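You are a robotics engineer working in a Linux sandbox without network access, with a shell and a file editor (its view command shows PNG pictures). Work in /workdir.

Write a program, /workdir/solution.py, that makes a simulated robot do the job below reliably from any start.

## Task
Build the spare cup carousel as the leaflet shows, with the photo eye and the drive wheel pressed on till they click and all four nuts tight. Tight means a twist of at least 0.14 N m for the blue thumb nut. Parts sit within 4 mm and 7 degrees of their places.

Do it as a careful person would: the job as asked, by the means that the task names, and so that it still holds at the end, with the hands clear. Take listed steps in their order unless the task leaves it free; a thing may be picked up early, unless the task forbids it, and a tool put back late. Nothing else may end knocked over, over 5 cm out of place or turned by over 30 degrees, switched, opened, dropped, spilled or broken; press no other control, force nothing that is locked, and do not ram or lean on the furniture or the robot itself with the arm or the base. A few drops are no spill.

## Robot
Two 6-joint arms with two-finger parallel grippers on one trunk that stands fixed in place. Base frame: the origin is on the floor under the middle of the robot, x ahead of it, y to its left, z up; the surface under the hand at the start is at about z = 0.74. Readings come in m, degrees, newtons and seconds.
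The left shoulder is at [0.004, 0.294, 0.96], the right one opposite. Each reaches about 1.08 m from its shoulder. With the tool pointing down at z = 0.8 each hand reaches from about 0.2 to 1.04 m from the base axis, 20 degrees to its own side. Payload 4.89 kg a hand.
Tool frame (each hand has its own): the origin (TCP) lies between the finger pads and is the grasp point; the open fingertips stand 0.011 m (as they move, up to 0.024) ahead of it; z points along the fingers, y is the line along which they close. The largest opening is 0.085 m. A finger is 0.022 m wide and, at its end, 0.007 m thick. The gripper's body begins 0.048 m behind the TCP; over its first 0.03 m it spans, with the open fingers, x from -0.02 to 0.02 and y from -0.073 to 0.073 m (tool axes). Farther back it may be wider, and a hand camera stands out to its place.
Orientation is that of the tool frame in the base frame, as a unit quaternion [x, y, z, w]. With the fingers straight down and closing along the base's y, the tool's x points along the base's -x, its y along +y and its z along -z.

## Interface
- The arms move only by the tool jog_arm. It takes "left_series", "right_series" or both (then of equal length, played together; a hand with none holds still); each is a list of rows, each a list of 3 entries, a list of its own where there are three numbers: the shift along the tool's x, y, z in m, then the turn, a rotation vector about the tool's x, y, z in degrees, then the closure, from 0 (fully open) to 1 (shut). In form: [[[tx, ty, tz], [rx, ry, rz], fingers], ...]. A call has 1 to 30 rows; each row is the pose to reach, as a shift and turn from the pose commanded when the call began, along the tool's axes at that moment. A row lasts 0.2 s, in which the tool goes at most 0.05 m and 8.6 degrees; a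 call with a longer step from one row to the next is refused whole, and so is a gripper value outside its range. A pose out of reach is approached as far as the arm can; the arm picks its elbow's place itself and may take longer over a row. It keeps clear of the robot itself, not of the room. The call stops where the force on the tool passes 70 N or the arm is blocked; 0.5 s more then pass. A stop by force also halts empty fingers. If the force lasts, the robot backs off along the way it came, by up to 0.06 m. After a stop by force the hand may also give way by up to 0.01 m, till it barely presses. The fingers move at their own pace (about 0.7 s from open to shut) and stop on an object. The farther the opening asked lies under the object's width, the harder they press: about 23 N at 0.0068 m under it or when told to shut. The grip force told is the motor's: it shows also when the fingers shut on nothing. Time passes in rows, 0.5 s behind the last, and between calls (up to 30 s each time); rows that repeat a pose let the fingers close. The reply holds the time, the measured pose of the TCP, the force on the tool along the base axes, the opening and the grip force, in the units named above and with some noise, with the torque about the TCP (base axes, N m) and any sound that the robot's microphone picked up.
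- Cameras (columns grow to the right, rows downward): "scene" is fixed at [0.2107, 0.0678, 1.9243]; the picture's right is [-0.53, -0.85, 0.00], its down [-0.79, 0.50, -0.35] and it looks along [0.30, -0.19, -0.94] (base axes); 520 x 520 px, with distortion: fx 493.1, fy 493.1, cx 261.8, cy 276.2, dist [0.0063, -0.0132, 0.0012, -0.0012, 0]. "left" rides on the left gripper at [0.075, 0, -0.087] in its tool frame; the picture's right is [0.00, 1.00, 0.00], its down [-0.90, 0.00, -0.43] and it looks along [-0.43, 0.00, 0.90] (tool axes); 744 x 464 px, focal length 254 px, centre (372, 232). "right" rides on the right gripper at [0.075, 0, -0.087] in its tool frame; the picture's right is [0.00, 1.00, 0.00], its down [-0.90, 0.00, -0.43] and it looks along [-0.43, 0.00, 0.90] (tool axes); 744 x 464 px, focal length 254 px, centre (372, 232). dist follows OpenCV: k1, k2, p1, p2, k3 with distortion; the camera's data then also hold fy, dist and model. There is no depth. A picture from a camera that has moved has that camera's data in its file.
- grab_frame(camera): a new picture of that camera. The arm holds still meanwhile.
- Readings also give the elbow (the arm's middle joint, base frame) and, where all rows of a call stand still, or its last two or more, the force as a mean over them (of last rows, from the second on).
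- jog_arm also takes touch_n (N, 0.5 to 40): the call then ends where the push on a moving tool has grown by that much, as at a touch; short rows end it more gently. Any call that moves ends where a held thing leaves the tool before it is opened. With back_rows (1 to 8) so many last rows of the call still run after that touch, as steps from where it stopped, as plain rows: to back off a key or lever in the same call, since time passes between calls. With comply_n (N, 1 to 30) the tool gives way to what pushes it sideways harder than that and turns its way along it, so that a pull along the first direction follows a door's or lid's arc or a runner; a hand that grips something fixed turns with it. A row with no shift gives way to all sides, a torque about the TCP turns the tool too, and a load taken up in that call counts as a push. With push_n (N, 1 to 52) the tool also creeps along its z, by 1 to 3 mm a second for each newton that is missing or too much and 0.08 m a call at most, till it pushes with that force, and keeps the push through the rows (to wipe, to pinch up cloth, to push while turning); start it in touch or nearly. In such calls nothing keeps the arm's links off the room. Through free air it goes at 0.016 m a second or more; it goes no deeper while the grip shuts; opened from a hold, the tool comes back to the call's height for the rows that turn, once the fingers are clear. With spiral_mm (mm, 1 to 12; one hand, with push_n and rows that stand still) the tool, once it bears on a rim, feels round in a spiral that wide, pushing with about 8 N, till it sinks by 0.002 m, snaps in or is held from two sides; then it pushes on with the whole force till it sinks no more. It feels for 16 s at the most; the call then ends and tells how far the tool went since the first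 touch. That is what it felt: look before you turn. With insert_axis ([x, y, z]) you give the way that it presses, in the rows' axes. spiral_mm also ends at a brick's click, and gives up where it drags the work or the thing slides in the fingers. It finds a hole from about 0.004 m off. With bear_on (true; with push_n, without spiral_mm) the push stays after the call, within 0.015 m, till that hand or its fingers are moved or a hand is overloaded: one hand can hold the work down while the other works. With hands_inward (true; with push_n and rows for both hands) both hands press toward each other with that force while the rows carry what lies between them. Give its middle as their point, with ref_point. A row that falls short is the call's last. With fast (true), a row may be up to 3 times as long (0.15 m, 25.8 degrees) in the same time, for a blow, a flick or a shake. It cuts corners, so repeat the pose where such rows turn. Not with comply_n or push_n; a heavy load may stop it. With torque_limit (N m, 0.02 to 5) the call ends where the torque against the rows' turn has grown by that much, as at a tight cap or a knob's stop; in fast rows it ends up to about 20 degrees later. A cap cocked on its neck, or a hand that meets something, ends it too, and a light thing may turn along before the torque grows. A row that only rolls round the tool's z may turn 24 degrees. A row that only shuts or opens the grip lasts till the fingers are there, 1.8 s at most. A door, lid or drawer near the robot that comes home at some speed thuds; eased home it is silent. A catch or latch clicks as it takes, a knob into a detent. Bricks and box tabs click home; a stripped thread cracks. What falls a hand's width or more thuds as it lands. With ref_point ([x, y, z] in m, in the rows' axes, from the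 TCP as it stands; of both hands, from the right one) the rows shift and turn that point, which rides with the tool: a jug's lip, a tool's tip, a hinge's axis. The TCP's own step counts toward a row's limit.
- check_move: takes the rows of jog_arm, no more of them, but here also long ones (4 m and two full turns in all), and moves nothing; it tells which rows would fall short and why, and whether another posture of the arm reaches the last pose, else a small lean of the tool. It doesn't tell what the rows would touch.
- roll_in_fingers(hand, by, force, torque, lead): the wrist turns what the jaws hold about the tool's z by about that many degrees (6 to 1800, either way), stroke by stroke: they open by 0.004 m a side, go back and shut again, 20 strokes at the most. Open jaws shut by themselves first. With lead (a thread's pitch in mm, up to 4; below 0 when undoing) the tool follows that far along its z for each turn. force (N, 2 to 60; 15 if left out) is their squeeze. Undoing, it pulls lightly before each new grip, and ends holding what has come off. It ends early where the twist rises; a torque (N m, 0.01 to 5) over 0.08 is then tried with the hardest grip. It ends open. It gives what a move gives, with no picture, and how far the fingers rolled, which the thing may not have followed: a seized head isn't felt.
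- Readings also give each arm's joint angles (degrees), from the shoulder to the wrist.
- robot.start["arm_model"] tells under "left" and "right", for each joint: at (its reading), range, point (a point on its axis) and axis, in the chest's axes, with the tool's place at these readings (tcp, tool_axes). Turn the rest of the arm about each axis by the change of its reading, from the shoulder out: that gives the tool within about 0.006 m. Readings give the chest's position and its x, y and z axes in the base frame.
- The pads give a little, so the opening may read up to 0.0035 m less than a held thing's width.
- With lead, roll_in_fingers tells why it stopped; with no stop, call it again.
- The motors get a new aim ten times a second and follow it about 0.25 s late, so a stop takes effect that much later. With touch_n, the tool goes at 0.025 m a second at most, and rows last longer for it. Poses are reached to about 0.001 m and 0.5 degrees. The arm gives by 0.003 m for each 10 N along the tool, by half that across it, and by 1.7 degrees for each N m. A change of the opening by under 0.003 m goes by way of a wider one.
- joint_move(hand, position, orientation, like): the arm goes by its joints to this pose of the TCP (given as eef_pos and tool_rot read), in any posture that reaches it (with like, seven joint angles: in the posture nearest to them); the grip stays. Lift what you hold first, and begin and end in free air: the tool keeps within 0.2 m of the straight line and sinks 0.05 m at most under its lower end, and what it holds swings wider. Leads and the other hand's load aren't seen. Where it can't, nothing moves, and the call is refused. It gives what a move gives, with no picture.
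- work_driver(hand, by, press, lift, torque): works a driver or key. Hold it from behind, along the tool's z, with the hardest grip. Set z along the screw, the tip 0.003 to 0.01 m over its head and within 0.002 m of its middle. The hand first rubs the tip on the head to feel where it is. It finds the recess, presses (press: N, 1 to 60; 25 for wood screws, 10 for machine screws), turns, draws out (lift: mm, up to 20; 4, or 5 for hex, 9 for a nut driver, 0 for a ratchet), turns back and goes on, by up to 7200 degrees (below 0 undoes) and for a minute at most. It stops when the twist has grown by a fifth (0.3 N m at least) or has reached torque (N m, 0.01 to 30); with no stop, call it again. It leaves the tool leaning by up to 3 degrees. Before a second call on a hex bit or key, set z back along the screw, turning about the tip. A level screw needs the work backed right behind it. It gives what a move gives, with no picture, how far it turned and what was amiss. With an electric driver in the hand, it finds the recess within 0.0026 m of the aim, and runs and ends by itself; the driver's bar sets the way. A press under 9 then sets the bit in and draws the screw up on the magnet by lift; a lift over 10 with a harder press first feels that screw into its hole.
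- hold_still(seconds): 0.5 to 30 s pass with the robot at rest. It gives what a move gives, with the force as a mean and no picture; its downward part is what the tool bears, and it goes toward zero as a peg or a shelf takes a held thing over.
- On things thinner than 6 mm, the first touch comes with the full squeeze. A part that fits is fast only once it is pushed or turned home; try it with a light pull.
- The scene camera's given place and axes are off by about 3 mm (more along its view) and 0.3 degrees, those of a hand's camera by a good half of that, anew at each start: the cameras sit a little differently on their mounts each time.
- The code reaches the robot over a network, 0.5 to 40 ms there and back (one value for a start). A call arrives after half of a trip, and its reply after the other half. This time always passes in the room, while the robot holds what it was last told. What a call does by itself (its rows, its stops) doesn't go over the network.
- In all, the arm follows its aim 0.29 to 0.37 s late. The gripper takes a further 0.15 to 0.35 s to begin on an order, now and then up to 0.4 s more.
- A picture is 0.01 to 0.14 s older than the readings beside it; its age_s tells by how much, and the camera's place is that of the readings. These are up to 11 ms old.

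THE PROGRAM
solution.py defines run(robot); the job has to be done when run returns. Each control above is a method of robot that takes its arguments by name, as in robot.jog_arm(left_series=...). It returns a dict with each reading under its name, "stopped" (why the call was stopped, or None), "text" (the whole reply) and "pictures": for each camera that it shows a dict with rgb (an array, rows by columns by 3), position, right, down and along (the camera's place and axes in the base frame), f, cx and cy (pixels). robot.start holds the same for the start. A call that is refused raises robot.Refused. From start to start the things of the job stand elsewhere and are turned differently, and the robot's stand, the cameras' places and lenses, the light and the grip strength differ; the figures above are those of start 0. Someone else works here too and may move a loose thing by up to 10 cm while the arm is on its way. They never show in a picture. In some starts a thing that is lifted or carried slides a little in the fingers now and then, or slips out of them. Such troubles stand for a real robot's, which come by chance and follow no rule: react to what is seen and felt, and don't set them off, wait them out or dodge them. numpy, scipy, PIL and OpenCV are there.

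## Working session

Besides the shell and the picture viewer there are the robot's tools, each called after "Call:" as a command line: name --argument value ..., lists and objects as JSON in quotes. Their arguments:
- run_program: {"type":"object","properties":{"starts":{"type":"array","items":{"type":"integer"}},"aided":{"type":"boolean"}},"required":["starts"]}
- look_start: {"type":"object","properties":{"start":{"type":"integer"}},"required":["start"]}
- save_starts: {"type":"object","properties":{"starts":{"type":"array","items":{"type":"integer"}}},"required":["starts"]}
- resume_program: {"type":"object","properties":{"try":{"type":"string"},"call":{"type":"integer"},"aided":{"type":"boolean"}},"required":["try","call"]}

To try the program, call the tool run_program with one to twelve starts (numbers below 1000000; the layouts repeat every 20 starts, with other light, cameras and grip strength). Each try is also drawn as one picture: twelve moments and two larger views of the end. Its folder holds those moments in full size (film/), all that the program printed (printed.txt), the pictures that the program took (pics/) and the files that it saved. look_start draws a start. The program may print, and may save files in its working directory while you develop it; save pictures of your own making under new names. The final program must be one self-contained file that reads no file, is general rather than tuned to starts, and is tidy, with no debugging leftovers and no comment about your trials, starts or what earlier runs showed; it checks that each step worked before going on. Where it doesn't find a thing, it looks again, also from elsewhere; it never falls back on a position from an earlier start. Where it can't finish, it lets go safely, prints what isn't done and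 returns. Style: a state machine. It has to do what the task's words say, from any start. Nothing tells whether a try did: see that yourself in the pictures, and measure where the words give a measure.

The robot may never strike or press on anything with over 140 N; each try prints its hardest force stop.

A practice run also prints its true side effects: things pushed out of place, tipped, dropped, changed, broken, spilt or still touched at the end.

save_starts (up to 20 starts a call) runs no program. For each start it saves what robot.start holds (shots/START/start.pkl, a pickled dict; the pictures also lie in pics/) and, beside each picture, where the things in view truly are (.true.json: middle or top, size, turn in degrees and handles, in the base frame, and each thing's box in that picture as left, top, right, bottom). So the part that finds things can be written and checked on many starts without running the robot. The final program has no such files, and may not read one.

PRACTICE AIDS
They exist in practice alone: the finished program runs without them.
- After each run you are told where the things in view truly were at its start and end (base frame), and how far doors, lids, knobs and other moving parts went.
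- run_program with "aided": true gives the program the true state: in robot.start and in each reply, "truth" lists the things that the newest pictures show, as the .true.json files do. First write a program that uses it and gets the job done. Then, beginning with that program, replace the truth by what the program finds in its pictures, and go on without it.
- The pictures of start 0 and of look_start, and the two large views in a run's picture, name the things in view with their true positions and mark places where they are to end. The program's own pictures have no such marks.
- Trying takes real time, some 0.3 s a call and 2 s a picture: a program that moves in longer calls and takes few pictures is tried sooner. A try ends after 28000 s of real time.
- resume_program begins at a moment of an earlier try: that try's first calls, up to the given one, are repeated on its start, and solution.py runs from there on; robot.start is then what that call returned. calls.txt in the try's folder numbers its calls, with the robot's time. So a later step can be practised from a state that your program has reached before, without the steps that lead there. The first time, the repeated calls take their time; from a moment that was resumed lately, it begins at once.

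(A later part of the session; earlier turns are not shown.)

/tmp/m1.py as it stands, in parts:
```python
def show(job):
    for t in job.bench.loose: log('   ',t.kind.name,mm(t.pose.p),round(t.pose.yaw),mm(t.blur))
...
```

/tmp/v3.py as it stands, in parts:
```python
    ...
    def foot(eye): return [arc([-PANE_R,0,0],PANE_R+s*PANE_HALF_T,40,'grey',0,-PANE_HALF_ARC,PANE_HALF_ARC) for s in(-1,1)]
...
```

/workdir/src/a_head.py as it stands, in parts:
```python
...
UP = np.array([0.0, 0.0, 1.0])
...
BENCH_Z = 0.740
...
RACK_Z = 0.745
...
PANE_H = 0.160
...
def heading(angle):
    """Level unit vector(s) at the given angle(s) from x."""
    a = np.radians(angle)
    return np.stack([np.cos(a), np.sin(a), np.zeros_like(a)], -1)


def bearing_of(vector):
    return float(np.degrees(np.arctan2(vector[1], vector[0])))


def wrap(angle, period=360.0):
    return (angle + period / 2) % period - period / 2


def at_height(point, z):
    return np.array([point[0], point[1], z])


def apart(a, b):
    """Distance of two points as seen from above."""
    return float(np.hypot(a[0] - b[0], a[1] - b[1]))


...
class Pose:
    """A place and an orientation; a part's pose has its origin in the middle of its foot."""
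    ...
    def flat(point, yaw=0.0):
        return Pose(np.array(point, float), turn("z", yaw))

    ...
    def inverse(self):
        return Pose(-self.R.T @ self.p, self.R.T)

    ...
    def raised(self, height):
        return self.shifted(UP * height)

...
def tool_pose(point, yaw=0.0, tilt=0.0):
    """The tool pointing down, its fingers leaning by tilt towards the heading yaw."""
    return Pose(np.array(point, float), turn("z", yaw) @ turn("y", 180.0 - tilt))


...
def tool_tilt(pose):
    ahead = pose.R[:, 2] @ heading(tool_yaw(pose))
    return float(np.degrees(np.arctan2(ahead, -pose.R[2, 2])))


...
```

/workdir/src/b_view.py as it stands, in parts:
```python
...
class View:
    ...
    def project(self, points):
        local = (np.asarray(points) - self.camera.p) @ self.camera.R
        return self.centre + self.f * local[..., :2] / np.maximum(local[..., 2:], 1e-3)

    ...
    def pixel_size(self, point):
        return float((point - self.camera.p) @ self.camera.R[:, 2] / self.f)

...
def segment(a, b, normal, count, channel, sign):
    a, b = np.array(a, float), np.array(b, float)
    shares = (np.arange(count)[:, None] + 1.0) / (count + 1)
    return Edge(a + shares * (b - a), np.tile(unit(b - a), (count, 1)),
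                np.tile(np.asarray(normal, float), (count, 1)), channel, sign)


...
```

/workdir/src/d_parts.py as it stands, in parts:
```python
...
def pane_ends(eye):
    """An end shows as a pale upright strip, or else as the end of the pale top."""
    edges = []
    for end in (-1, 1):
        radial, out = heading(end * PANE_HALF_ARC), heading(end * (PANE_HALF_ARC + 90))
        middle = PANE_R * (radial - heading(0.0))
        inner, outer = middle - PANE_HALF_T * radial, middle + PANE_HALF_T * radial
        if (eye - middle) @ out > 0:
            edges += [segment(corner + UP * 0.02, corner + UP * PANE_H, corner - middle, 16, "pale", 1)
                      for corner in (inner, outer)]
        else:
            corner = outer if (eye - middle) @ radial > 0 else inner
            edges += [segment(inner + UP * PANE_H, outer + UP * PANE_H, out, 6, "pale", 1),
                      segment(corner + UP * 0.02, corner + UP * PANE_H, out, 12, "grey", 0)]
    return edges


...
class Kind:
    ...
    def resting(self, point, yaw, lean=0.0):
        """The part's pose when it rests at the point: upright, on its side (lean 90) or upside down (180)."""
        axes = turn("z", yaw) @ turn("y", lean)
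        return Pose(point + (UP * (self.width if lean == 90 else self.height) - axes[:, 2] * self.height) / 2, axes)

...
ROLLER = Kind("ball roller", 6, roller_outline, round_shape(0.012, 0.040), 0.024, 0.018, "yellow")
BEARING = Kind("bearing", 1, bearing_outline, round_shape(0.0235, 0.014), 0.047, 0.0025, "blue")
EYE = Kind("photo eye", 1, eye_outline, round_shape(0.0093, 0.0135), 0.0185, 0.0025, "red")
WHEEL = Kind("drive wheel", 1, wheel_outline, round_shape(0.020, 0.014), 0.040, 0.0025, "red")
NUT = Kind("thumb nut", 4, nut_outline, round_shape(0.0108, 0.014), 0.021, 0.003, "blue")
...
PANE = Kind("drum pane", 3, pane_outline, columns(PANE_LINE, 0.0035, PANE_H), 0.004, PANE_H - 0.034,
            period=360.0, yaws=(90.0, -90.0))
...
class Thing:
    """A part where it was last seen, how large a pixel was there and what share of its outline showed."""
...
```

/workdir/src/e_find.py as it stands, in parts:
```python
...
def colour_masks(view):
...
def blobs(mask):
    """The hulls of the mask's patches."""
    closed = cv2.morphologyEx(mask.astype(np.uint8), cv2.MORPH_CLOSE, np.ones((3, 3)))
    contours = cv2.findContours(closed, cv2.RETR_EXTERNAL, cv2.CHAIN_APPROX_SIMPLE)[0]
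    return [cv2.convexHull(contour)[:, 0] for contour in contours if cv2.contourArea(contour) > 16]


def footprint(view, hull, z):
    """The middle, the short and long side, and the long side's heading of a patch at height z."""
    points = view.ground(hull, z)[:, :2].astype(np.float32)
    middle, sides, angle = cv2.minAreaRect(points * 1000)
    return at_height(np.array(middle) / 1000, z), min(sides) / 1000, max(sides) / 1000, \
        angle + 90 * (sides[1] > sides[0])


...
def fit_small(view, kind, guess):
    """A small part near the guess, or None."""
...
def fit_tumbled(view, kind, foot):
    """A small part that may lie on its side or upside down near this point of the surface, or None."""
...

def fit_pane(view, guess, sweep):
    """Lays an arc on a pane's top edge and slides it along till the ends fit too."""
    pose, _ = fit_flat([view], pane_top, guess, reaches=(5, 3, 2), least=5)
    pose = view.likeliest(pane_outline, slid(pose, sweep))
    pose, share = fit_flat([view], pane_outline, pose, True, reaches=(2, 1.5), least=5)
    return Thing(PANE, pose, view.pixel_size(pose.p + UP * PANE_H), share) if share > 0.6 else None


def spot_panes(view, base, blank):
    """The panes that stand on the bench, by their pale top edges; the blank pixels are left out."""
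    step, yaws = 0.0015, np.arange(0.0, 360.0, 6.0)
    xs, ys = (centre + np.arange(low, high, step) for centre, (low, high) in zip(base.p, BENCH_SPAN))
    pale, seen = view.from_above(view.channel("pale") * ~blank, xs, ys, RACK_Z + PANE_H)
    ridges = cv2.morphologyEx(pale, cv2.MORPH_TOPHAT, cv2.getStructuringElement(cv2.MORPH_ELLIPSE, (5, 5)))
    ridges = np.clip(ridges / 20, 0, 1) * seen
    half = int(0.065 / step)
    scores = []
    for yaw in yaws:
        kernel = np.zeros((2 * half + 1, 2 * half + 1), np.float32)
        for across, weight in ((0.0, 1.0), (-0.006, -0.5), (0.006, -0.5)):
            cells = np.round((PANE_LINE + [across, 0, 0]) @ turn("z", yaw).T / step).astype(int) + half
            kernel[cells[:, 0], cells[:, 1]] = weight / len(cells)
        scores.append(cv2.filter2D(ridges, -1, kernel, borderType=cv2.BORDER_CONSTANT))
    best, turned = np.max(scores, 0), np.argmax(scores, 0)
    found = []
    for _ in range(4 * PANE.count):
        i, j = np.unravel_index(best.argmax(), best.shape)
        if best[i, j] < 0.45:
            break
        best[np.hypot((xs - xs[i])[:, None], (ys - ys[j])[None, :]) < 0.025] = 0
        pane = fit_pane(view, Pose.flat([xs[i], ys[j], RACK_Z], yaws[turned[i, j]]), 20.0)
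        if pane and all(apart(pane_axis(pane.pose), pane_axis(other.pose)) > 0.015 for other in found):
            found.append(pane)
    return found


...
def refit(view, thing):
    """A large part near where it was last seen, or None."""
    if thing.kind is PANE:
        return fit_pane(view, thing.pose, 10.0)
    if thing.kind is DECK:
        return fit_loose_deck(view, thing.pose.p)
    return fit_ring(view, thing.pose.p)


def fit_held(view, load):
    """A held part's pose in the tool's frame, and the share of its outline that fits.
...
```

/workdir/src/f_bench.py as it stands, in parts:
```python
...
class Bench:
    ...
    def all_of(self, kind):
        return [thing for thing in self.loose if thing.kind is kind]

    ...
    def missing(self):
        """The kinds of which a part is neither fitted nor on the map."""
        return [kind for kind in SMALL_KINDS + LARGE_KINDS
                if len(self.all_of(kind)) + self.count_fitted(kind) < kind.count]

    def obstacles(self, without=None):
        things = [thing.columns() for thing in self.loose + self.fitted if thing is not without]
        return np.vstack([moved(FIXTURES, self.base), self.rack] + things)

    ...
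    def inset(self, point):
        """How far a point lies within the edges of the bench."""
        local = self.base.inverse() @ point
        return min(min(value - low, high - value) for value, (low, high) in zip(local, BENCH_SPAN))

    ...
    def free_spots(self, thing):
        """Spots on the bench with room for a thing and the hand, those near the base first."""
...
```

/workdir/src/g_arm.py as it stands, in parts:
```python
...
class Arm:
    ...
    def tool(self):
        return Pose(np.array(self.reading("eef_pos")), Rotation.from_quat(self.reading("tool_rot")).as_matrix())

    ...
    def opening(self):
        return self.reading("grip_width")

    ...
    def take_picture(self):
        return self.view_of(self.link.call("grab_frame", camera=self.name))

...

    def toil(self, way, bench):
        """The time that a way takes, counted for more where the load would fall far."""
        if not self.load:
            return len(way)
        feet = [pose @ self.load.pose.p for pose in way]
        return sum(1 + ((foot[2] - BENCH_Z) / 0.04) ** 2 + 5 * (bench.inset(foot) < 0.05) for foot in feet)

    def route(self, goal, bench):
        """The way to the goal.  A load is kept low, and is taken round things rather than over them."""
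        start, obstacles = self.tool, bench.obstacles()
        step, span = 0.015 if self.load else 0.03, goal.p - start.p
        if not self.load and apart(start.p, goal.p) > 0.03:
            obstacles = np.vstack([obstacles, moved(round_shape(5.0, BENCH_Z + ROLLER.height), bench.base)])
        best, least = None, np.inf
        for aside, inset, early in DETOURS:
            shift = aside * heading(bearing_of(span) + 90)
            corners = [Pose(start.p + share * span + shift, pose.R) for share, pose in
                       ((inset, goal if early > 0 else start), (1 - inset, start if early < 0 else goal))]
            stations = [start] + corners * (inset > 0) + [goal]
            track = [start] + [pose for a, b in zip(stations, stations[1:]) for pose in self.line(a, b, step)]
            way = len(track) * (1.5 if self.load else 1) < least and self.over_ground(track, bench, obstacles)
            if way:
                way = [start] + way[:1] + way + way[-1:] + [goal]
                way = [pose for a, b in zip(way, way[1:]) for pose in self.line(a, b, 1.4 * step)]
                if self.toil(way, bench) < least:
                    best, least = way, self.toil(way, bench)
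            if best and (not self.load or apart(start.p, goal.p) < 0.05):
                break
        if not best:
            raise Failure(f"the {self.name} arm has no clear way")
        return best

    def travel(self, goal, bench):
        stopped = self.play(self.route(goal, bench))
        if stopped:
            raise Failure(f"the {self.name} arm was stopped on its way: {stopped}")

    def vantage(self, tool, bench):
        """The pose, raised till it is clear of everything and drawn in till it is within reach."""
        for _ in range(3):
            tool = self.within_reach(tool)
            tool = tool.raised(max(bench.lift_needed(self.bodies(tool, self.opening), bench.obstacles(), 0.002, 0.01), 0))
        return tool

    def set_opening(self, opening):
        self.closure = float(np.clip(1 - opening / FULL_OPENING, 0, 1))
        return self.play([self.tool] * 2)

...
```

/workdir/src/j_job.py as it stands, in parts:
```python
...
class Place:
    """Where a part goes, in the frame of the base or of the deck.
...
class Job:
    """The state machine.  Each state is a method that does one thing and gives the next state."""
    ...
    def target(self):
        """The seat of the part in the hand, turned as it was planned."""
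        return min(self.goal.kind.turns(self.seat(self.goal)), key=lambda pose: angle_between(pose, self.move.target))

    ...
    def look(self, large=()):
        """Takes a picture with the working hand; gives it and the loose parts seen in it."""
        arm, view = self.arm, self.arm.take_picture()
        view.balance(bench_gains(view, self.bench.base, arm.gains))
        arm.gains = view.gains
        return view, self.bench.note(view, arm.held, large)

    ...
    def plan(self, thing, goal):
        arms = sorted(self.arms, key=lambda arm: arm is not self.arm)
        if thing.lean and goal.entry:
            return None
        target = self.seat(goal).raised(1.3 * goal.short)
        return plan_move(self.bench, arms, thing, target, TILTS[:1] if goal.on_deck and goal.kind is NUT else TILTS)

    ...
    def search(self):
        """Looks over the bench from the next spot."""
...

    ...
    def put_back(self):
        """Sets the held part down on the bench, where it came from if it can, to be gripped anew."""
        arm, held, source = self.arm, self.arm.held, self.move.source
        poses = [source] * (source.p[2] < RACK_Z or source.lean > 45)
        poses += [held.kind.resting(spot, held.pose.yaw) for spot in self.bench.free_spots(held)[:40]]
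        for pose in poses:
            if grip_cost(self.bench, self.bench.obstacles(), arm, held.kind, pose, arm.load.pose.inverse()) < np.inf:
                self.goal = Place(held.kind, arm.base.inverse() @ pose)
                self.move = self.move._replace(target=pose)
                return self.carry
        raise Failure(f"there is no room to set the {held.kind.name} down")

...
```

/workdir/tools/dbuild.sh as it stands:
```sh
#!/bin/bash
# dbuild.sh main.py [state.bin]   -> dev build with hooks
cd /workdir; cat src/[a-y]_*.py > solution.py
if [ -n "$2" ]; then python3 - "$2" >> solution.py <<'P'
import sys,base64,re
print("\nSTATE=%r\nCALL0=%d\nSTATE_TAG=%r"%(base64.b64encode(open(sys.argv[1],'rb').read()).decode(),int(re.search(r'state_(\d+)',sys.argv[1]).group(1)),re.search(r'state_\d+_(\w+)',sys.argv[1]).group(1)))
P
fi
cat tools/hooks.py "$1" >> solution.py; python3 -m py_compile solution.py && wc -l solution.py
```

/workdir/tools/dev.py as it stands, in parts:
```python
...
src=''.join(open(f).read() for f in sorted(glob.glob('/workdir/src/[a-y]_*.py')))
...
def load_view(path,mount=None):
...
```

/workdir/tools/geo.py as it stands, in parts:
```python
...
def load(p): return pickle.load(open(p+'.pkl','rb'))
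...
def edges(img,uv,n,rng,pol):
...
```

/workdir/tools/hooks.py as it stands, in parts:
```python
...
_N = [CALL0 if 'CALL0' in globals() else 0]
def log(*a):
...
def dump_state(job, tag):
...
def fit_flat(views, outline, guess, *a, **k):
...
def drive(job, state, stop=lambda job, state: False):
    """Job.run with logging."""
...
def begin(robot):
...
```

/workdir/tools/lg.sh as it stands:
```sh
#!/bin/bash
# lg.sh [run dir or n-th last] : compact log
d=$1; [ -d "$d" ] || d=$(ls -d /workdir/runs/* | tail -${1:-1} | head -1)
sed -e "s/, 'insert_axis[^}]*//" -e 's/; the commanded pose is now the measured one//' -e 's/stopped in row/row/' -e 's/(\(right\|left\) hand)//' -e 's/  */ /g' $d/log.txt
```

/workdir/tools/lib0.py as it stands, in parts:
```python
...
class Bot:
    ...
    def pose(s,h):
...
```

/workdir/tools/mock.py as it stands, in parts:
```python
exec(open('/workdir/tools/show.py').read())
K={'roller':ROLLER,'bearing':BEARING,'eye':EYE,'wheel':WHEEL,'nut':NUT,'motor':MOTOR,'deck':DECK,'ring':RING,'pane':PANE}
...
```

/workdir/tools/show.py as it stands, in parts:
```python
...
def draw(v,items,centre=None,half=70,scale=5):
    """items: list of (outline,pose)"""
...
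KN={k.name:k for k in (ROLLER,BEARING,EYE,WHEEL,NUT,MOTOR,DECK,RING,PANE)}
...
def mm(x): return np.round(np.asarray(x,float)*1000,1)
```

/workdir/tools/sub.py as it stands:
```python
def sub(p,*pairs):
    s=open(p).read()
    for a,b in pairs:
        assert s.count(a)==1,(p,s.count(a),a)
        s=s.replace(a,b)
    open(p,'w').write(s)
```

View /workdir/view/a.png

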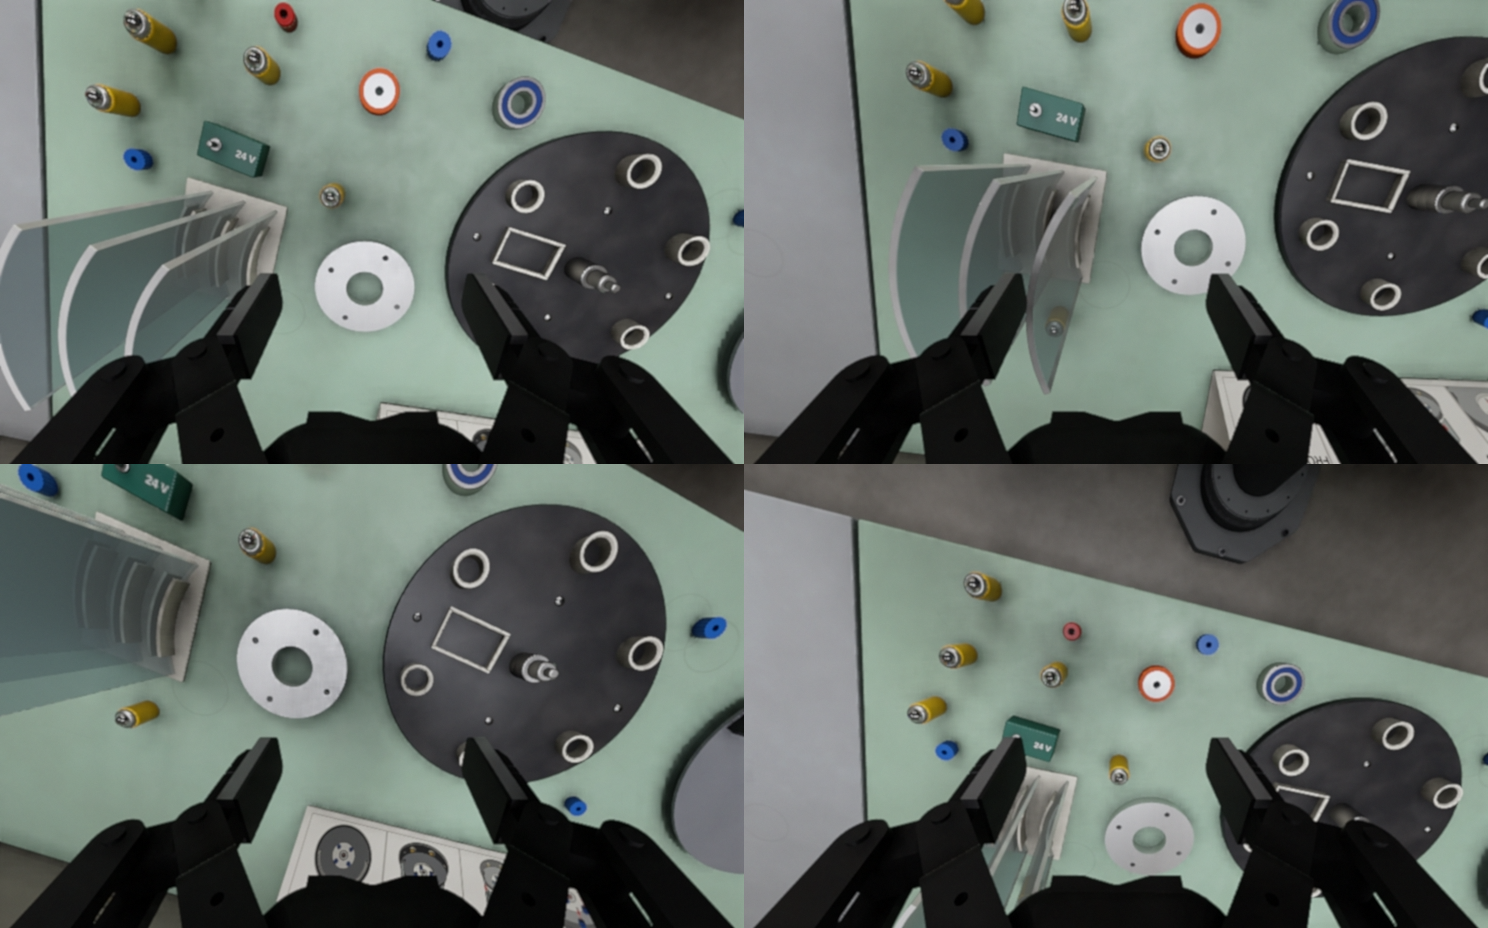

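```bash
cd /workdir && cat > /tmp/a10.py <<'E'
exec(open('/workdir/tools/show.py').read())
c=np.array([0.698,-0.266,0.74]); ims=[];ims2=[]
for n in (37,40,43,46,49):
    v=load_view(f'runs/014_start34/v{n:03d}'); m=colour_masks(v)['yellow']; px=v.project(c+UP*0.014)
    for hull in blobs(m):
        if np.linalg.norm(hull.mean(0)-px)<20:
            ce,s,l,a=footprint(v,hull,BENCH_Z+0.014); t=fit_small(v,ROLLER,Pose(at_height(ce,BENCH_Z))); p,sh=fit_flat([v],roller_outline,Pose(at_height(ce,BENCH_Z)),reaches=(5,2.5,1.5),least=5); u=fit_tumbled(v,ROLLER,at_height(ce,BENCH_Z))
            print(n,mm(ce-c),mm(s),mm(l),mm(p.p-c),round(sh,2),u and (u.lean,round(u.share,2)))
    ims.append(draw(v,[(roller_outline,Pose(c))],centre=c+UP*0.014,half=35,scale=4))
    v.raw=np.repeat(m[...,None]*np.uint8(255),3,2); ims2.append(draw(v,[],centre=c+UP*0.014,half=35,scale=4))
cv2.imwrite('view/a.png',np.vstack([np.hstack(ims),np.hstack(ims2)]))
E
python3 /tmp/a10.py
```

```text
37 [-7.3  4.3 14. ] 10.6 22.2 [-0.9 -1.9  0. ] 0.74 (0.0, 0.74)
40 [ 1.5 -7.7 14. ] 9.1 20.2 [-1.7 -0.5  0. ] 0.35 None
43 [-1.6  4.4 14. ] 20.3 22.9 [ -4.7 -13.1   0. ] 0.39 None
46 [-6.7 -1.3 14. ] 21.9 24.3 [ 0.5 -0.4  0. ] 0.83 (0.0, 0.83)
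49 [-6.5 -0.1 14. ] 22.8 25.4 [-0.9 -1.3  0. ] 0.89 (0.0, 0.89)
```

View /workdir/view/a.png

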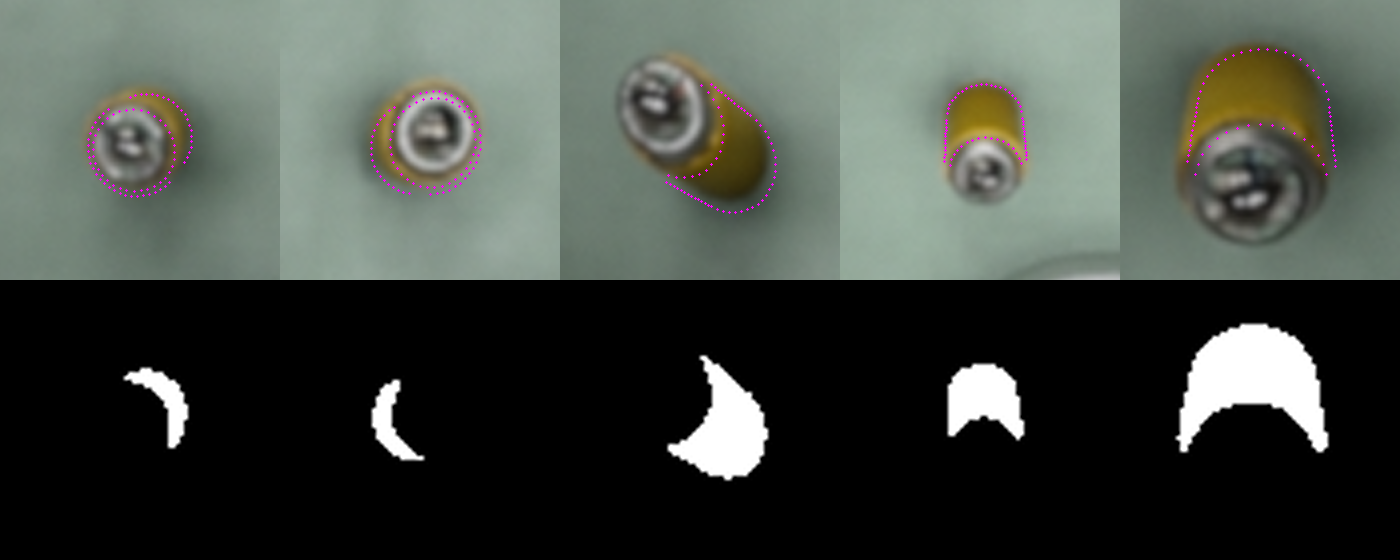

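```bash
cd /workdir && python3 - <<'E'
exec(open('tools/sub.py').read())
sub('src/d_parts.py',
('''        if (eye - middle) @ out > 0:
            edges += [segment(corner + UP * 0.02, corner + UP * PANE_H, corner - middle, 16, "pale", 1)
                      for corner in (inner, outer)]
        else:
            corner = outer if (eye - middle) @ radial > 0 else inner
            edges += [segment(inner + UP * PANE_H, outer + UP * PANE_H, out, 6, "pale", 1),
                      segment(corner + UP * 0.02, corner + UP * PANE_H, out, 12, "grey", 0)]
''','''        facing_eye, count = (eye - middle) @ out, int(np.clip(apart(eye, middle) / 0.004, 2, 14))
        if facing_eye > 0:
            edges += [segment(corner + UP * 0.02, corner + UP * PANE_H, corner - middle, count, "pale", 1)
                      for corner in (inner, outer)]
        else:
            corner = outer if (eye - middle) @ radial > 0 else inner
            edges.append(segment(corner + UP * 0.02, corner + UP * PANE_H, out, count, "grey", 0))
        if facing_eye < 0.04:
            edges.append(segment(inner + UP * PANE_H, outer + UP * PANE_H, out, 8, "pale", 1))
'''))
sub('src/e_find.py',
('''def fit_pane(view, guess, sweep):''','''def fit_pane(view, guess, sweep, least):'''),
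('''view.pixel_size(pose.p + UP * PANE_H), share) if share > 0.6 else None''','''view.pixel_size(pose.p + UP * PANE_H), share) if share > least else None'''),
('''yaws[turned[i, j]]), 20.0)''','''yaws[turned[i, j]]), 20.0, 0.6)'''),
('''fit_pane(view, thing.pose, 10.0)''','''fit_pane(view, thing.pose, 3.0, 0.3)'''))
sub('src/j_job.py',
('''        poses = [source] * (source.p[2] < RACK_Z or source.lean > 45)
''','''        poses = [source] if source.p[2] < BENCH_Z + 0.002 or source.lean > 45 else []
'''))
sub('src/g_arm.py',
('''    def toil(self, way, bench):
        """The time that a way takes, counted for more where the load would fall far."""
        if not self.load:
            return len(way)
        feet = [pose @ self.load.pose.p for pose in way]
        return sum(1 + ((foot[2] - BENCH_Z) / 0.04) ** 2 + 5 * (bench.inset(foot) < 0.05) for foot in feet)
''','''    def toil(self, way, bench, obstacles):
        """The time that a way takes, counted for more where the load would fall far or on an edge."""
        if not self.load:
            return len(way)
        feet = np.array([pose @ self.load.pose.p for pose in way])
        to_edges = np.abs(np.linalg.norm(feet[:, None, :2] - obstacles[:, :2], axis=2) - obstacles[:, 3]).min(1)
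        to_edges = np.minimum(to_edges, [bench.inset(foot) - 0.03 for foot in feet]) - self.load.kind.radius
        return np.sum(1 + ((feet[:, 2] - BENCH_Z) / 0.04) ** 2 + 8 * np.clip(1.25 - to_edges / 0.012, 0, 1))
'''),
('''                if self.toil(way, bench) < least:
                    best, least = way, self.toil(way, bench)
''','''                toil = self.toil(way, bench, obstacles)
                if toil < least:
                    best, least = way, toil
'''))
E
cat > /tmp/a11.py <<'E'
exec(open('/workdir/tools/show.py').read())
import re
for d in sorted(glob.glob('runs/01[234]_*')):
    if not os.path.exists(d+'/log.txt'): continue
    L=open(d+'/log.txt').read().split('\n'); src=None
    for i,l in enumerate(L):
        m=re.search(r'plan .* from \[\s*(\S+)\s+(\S+)\s+(\S+?)\s*\]',l)
        if m: src=np.array(list(map(float,m.groups())))/1000
        m=re.search(r'#(\d+) PIC',l)
        if not m: continue
        st=[x for x in L[max(0,i-8):i] if x.startswith('--')]
        if not st or 'pane' not in st[-1] or src is None: continue
        v=load_view(d+f'/v{int(m.group(1)):03d}')
        if st[-1].startswith('-- approach') and (abs(src[2]-.745)<1e-3 and src[1]<-0.2 or src[2]>0.79):
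            g=Pose.flat(src,-90 if src[2]<0.75 else -61); t=fit_pane(v,g,3.0,0.0); print(d[5:],m.group(1),'approach',mm((g.inverse()@t.pose).p)[:2],round(wrap(t.pose.yaw-g.yaw),1),round(t.share,2))
        if st[-1].startswith('-- aim') and not any('try_again' in x for x in st):
            n,p,R=v.extra['held']; P,s=fit_held(v,Thing(PANE,Pose(p,R))); a=v.tool@Pose(p,R); b=v.tool@P
            print(d[5:],m.group(1),'   held',mm((a.inverse()@b).p),round(s,2))
E
python3 /tmp/a11.py
```

```text
012_start0 318 approach [-1.2 -2. ] -0.2 0.73
012_start0 321 approach [-1.2 -1.9] -0.1 0.78
012_start0 327    held [-0.2 -7.1  1.6] 0.58
012_start0 333    held [2.1 0.6 0.9] 0.51
012_start0 339    held [ 1.5 -5.8  1.3] 0.51
012_start1 307 approach [-1.2  5.4] -0.2 0.76
012_start1 313 approach [ 0.2 -0.2] -0.4 0.73
012_start1 316 approach [ 0.2 -0.1] -0.5 0.71
012_start1 322 approach [ 0.  -0.3] -0.3 0.69
012_start1 328 approach [ 1.8 -2.2] -3.8 0.07
012_start1 334 approach [ 0.  -0.9] -0.3 0.8
012_start1 337 approach [ 0.  -1.3] -0.5 0.76
012_start1 343 approach [-0.2 -0. ] -0.3 0.8
012_start1 349    held [-0.1 -0.4  0.6] 0.87
012_start1 355    held [ 0.8  1.2 -0.6] 0.9
012_start1 360    held [0.8 3.4 0.8] 0.78
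013_start1 301 approach [-1.1 -0.1] 0.2 0.81
013_start1 308    held [ 0.5 -1.3  1.3] 0.75
013_start1 345 approach [-1.6  1. ] 0.1 0.7
013_start1 351    held [ 1.6 -2.2 -1.1] 0.84
013_start1 359 approach [-1.1  0.6] 0.1 0.75
013_start1 368    held [ 1.2  0.4 -1. ] 0.85
013_start7 305 approach [ 0.9 -3.9] 0.0 0.73
013_start7 311    held [-0.4 -0.6  0. ] 0.86
013_start8 334 approach [-0.2 -3.1] -0.0 0.7
013_start8 340    held [0.2 1.5 0.5] 0.8
014_start22 329 approach [-0.2 -0.6] -0.1 0.74
014_start22 336    held [ 0.1 -0.6 -0.9] 0.8
014_start22 345 approach [-0.   3.6] 0.3 0.62
014_start22 412 approach [ 0.1 -0. ] 0.1 0.72
014_start22 474 approach [0.3 0.3] -0.0 0.73
014_start22 482    held [ 1.8 -0.1  1.2] 0.79
014_start22 667 approach [0.2 0. ] -0.0 0.7
014_start22 676    held [ 0.5 -0.3  1.4] 0.77
014_start22 685 approach [ 0.3 -5.5] -0.9 0.09
```

```bash
cd /workdir && cat > /tmp/e1.py <<'E'
def run(robot):
    job,state=begin(robot); drive(job,state,lambda j,s:s=='choose')
    B=job.bench; local=job.arm.base.inverse(); log('MAP',B.missing())
    def shots(t,tag):
        a=job.arm
        for h,off,yaw in ((0.19,0.0,0),(0.06,0.0,0),(0.06,0.0,70),(0.06,0.0,-70),(0.16,0.09,40)):
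            try:
                a.set_opening(0.085 if h>0.1 else 0.04); y=bearing_of(t.middle-a.linkage.root)+yaw
                a.travel(a.vantage(tool_pose(t.middle+UP*h+off*heading(y+90),y,-10.0*(h>0.1)),B),B); job.look()
                log('SHOT',tag,t.kind.name,_N[0],list(np.round(t.pose.p,5)),list(np.round(Rotation.from_matrix(t.pose.R).as_rotvec(),4)))
            except Failure as f: log('noshot',f)
    def relay(t,lean,first):
        for spot in B.free_spots(t)[:60:3]:
            for yaw in np.arange(first,first+360,90.0):
                goal=Place(t.kind,local@t.kind.resting(spot,yaw,lean)); m=job.plan(t,goal)
                if m and m.arm is job.arm:
                    job.move,job.thing,job.goal=m,t,goal; a=m.arm
                    log('RELAY',t.kind.name,t.lean,lean,mm(spot),yaw,round(tool_tilt(m.source@m.grip)),round(tool_tilt(m.target@m.grip)))
                    a.set_opening(t.kind.opening(m.grip)); a.travel((m.source@m.grip).raised(t.kind.hover),B)
                    s=job.grasp
                    while s.__name__!='choose': s=s()
                    return job.thing
        log('NO RELAY',t.kind.name)
    Job.look=lambda self,large=(): (self.arm.take_picture(),[])
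    near=lambda k:sorted(B.all_of(k),key=lambda t:(t.lean,apart(t.pose.p,job.arm.linkage.root)))[0]
    try:
        for kind,leans,first in ((ROLLER,(90,),30),(EYE,(90,180),0),(NUT,(90,180),45),(NUT,(90,),100),(WHEEL,(90,180),0),(BEARING,(90,180),0)):
            t=near(kind)
            for lean in leans:
                t=relay(t,lean,first)
                if not t: break
                shots(t,lean)
    except Exception: log(traceback.format_exc()); print('CRASH')
    job.arm.travel(job.arm.park,B); dump_state(job,'choose')
E
tools/dbuild.sh /tmp/e1.py
```

```text
2121 solution.py
```

Call:
run_program --starts '[0,1]'

```text
start 0: the program ran to its end; ended at 578 s after 275 calls; force stops 0; side effects: none; picture: runs/015_start0/film.png
truly, at the start (base frame, m): yellow ball roller middle [0.77, -0.52, 0.76], turned -32.0 degrees; yellow ball roller middle [0.543, -0.446, 0.76], turned -40.0 degrees; yellow ball roller middle [0.591, -0.407, 0.76], turned -104.0 degrees; yellow ball roller middle [0.486, -0.311, 0.76], turned 32.0 degrees; yellow ball roller middle [0.493, -0.46, 0.76], turned 49.0 degrees; yellow ball roller middle [0.6, -0.234, 0.76], turned -49.0 degrees; ball bearing middle [0.528, -0.231, 0.747], turned 123.0 degrees; green gear motor middle [0.473, -0.07, 0.757], turned 100.0 degrees; carousel deck middle [0.645, 0.361, 0.758], turned 133.0 degrees; hub ring middle [0.774, -0.208, 0.746], turned 85.0 degrees; curved drum pane middle [0.745, -0.382, 0.825], turned 0.0 degrees; curved drum pane middle [0.745, -0.418, 0.825], turned 0.0 degrees; curved drum pane middle [0.745, -0.454, 0.825], turned 0.0 degrees; red photo eye middle [0.558, -0.343, 0.747], turned 66.0 degrees; orange drive wheel middle [0.67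, -0.319, 0.747], turned -106.0 degrees; blue thumb nut middle [0.665, -0.551, 0.747], turned 147.0 degrees
truly, at the end (base frame, m):

start 1: the program ran to its end; ended at 379 s after 178 calls; force stops 0; side effects: none; picture: runs/015_start1/film.png
truly, at the start (base frame, m): yellow ball roller middle [0.579, -0.263, 0.76], turned -159.0 degrees; yellow ball roller middle [0.429, -0.486, 0.76], turned 120.0 degrees; yellow ball roller middle [0.694, -0.476, 0.76], turned -139.0 degrees; yellow ball roller middle [0.498, -0.445, 0.76], turned 94.0 degrees; yellow ball roller middle [0.874, -0.364, 0.76], turned 20.0 degrees; yellow ball roller middle [0.437, -0.174, 0.76], turned -159.0 degrees; ball bearing middle [0.531, -0.124, 0.747], turned 149.0 degrees; green gear motor middle [0.475, -0.38, 0.757], turned -75.0 degrees; carousel deck middle [0.644, 0.474, 0.758], turned 72.0 degrees; hub ring middle [0.679, -0.162, 0.746], turned 11.0 degrees; curved drum pane middle [0.695, -0.282, 0.825], turned 0.0 degrees; curved drum pane middle [0.695, -0.318, 0.825], turned 0.0 degrees; curved drum pane middle [0.695, -0.354, 0.825], turned 0.0 degrees; red photo eye middle [0.77, 0.019, 0.747], turned 150.0 degrees; orange drive wheel middle [0.434, -0.034, 0.747], turned -117.0 degrees; blue thumb nut middle [0.554, -0.186, 0.747], turned 162.0 degrees
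truly, at the end (base frame, m): yellow ball roller middle [0.579, -0.263, 0.76], turned -159.0 degrees; yellow ball roller middle [0.488, -0.307, 0.752], turned -60.0 degrees; yellow ball roller middle [0.694, -0.476, 0.76], turned -139.0 degrees; yellow ball roller middle [0.498, -0.445, 0.76], turned 94.0 degrees; yellow ball roller middle [0.874, -0.364, 0.76], turned 20.0 degrees; yellow ball roller middle [0.437, -0.174, 0.76], turned -159.0 degrees; ball bearing middle [0.531, -0.124, 0.747], turned 149.0 degrees; green gear motor middle [0.475, -0.38, 0.757], turned -75.0 degrees; carousel deck middle [0.644, 0.474, 0.758], turned 72.0 degrees; hub ring middle [0.679, -0.162, 0.746], turned 11.0 degrees; curved drum pane middle [0.695, -0.282, 0.825], turned 0.0 degrees; curved drum pane middle [0.695, -0.318, 0.825], turned 0.0 degrees; curved drum pane middle [0.695, -0.354, 0.825], turned 0.0 degrees; red photo eye middle [0.786, 0.021, 0.749], turned -99.0 degrees; orange drive wheel middle [0.435, -0.044, 0.76], turned 90.0 degrees; blue thumb nut middle [0.579, -0.185, 0.75], turned -171.0 degrees
CRASH
```

```bash
cd /workdir; for n in 0 1; do echo == $n; tools/lg.sh runs/015_start$n | grep -E "^RELAY|^NO RELAY|FAIL|noshot|Failure|Error|TOUCH|^MAP|leaflet" | cut -c1-170; done; cat > /tmp/a12.py <<'E'
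exec(open('/workdir/tools/show.py').read())
import re
from numpy import float64
def shots(d):
    out=[]
    for l in open(d+'/log.txt'):
        m=re.match(r'SHOT (\d+) (\D+) (\d+) (\[.*?\]) (\[.*?\])',l)
        if m: out.append((KN[m.group(2)],int(m.group(1)),f"{d}/v{int(m.group(3)):03d}",Pose(np.array(eval(m.group(4))),Rotation.from_rotvec(eval(m.group(5))).as_matrix())))
    return out
if __name__=='__main__':
  for n in (0,1):
    ims=[]
    for k,lean,f,P in shots(f'runs/015_start{n}'):
        v=load_view(f); c=Thing(k,P).middle; h=int((k.radius+k.height/2+0.004)/v.pixel_size(c)); ims.append(cv2.resize(draw(v,[],centre=c,half=h,scale=100/h),(150,150)))
    ims+=[ims[0]*0]*(-len(ims)%10)
    cv2.imwrite(f'view/t{n}.png',np.vstack([np.hstack(ims[i:i+10]) for i in range(0,len(ims),10)]))
  cv2.imwrite('view/a.png',np.vstack([cv2.imread(f'view/t{n}.png') for n in (0,1)]))
E
python3 /tmp/a12.py
```

```text
== 0
leaflet [224. 80. 740.] 0
MAP []
RELAY ball roller 0.0 90 [ 506. -403.3 740. ] 30.0 45 -45
 #32 82s jog_ r n5 {'touch_n': 3} p[ 510.9 -401.2 768.2] F[-0.4 0.3 0. ] T[-0.03 0.08 -0.02] w23.5 g23 row 5 : TOUCH
RELAY photo eye 0.0 90 [ 563.3 -316. 740. ] 0.0 45 -45
 #58 132s jog_ r n5 {'touch_n': 3} p[ 582.9 -315.6 768.2] F[-1. -0.1 1.4] T[-0.03 0. -0.02] w18.3 g23 row 5 : TOUCH
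RELAY photo eye 90.0 180 [ 563.3 -286. 740. ] 0.0 45 -45
 #82 180s jog_ r n5 {'touch_n': 3} p[ 563.1 -302. 766.1] F[ 0.5 -0.1 1.5] T[ 0.04 -0.01 0.03] w17.5 g23 row 5 : TOUCH
RELAY thumb nut 0.0 90 [ 654.8 -554.5 740. ] 135.0 45 -45
 #106 233s jog_ r n10 {'touch_n': 3} p[ 642.2 -540.9 765.4] F[ 0.2 0.1 -1. ] T[-0.01 -0.01 -0.01] w20.6 g23 row 10 : TOUCH
RELAY thumb nut 90.0 180 [ 654.8 -554.5 740. ] 45.0 -45 45
 #131 286s jog_ r n10 {'touch_n': 3} p[ 639. -551.5 766.6] F[ 0.2 -0.1 0.8] T[0. 0. 0.01] w21.2 g23 row 10 : TOUCH
RELAY thumb nut 0.0 90 [ 654.8 -224.5 740. ] 100.0 45 -45
 #155 337s jog_ r n10 {'touch_n': 3} p[ 652.3 -205.3 764.9] F[ 0.3 -1. 0.9] T[-0.03 -0.02 0.02] w21.7 g23 row 10 : TOUCH
RELAY drive wheel 0.0 90 [ 484. -155.3 740. ] 0.0 45 -45
 #181 391s jog_ r n5 {'touch_n': 3} p[ 501.4 -156.9 771.6] F[0.3 1.3 0.1] T[ 0.01 0.02 -0.01] w40.0 g23 row 5 : TOUCH
RELAY drive wheel 90.0 180 [ 484. -155.3 740. ] 0.0 45 -45
 #207 442s jog_ r n4 {'touch_n': 3} p[ 490.6 -166.1 765.1] F[ 0. -0.3 -0.8] T[-0.06 0.01 0. ] w39.9 g23 row 4 : TOUCH
RELAY bearing 0.0 90 [ 487.5 -241.8 740. ] 0.0 45 -45
 #231 492s jog_ r n5 {'touch_n': 3} p[ 503.8 -241.7 776.4] F[0.4 0.4 0.6] T[-0.01 0. 0. ] w46.2 g23 row 5 : TOUCH
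RELAY bearing 90.0 180 [ 487.5 -241.8 740. ] 0.0 45 -45
 #257 543s jog_ r n5 {'touch_n': 3} p[ 491.6 -229.1 764.7] F[ 0. 0.3 -1.1] T[-0.04 -0.02 0. ] w46.0 g23 row 5 : TOUCH
== 1
leaflet [259.9 -70.5 740. ] 9
MAP []
RELAY ball roller 0.0 90 [ 487. -304.3 739.9] 30.0 45 -45
 #32 85s jog_ r n5 {'touch_n': 3} p[ 491.8 -301.6 765. ] F[-0.3 0.7 0.1] T[0.03 0. 0.01] w24.2 g40 row 5 : TOUCH
RELAY photo eye 0.0 90 [785. 22.4 739.9] 180.0 45 -45
 #57 134s jog_ r n4 {'touch_n': 3} p[765.2 22.4 766.6] F[-0.2 0.4 1.1] T[ 0.02 0.01 -0.02] w18.7 g40 row 4 : TOUCH
NO RELAY photo eye
RELAY thumb nut 0.0 90 [ 486. -215.5 739.9] 45.0 45 -45
 #82 189s jog_ r n10 {'touch_n': 3} p[ 499.8 -202.7 765.8] F[ 0.4 -0.7 0.5] T[ 0.01 -0.01 -0.03] w20.8 g40 row 10 : TOUCH
RELAY thumb nut 90.0 180 [ 486. -215.5 739.9] 45.0 45 -45
 #106 237s jog_ r n10 {'touch_n': 3} p[ 499.5 -207.6 767.1] F[ 0.7 -0.1 1.3] T[ 0.01 0.01 -0.02] w22.0 g40 row 10 : TOUCH
RELAY thumb nut 0.0 90 [ 576.1 -185.7 739.9] 100.0 45 -45
 #130 284s jog_ r n10 {'touch_n': 3} p[ 573. -167.1 765.8] F[ 0.6 0.6 -1.1] T[-0.04 0. -0.01] w21.0 g40 row 10 : TOUCH
RELAY drive wheel 0.0 90 [435.5 -56.2 739.9] 0.0 45 -45
 #156 333s jog_ r n5 {'touch_n': 3} p[452.9 -56.5 772.4] F[-0.5 0.2 -0.2] T[-0.03 0.01 -0.02] w39.6 g40 row 5 : TOUCH
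RELAY drive wheel 90.0 180 [435.5 -56.2 739.9] 0.0 45 -45
 #177 373s jog_ r n7 {'touch_n': 5} p[417.6 -56.2 781.4] F[-0.3 0.3 0. ] T[ 0.04 -0.01 0.01] w58.3 g0 row 7 : TOUCH
FAIL the fingers met something at the drive wheel
 raise Failure(f"the fingers met something at the {kind.name}")
<run_path>.Failure: the fingers met something at the drive wheel
```

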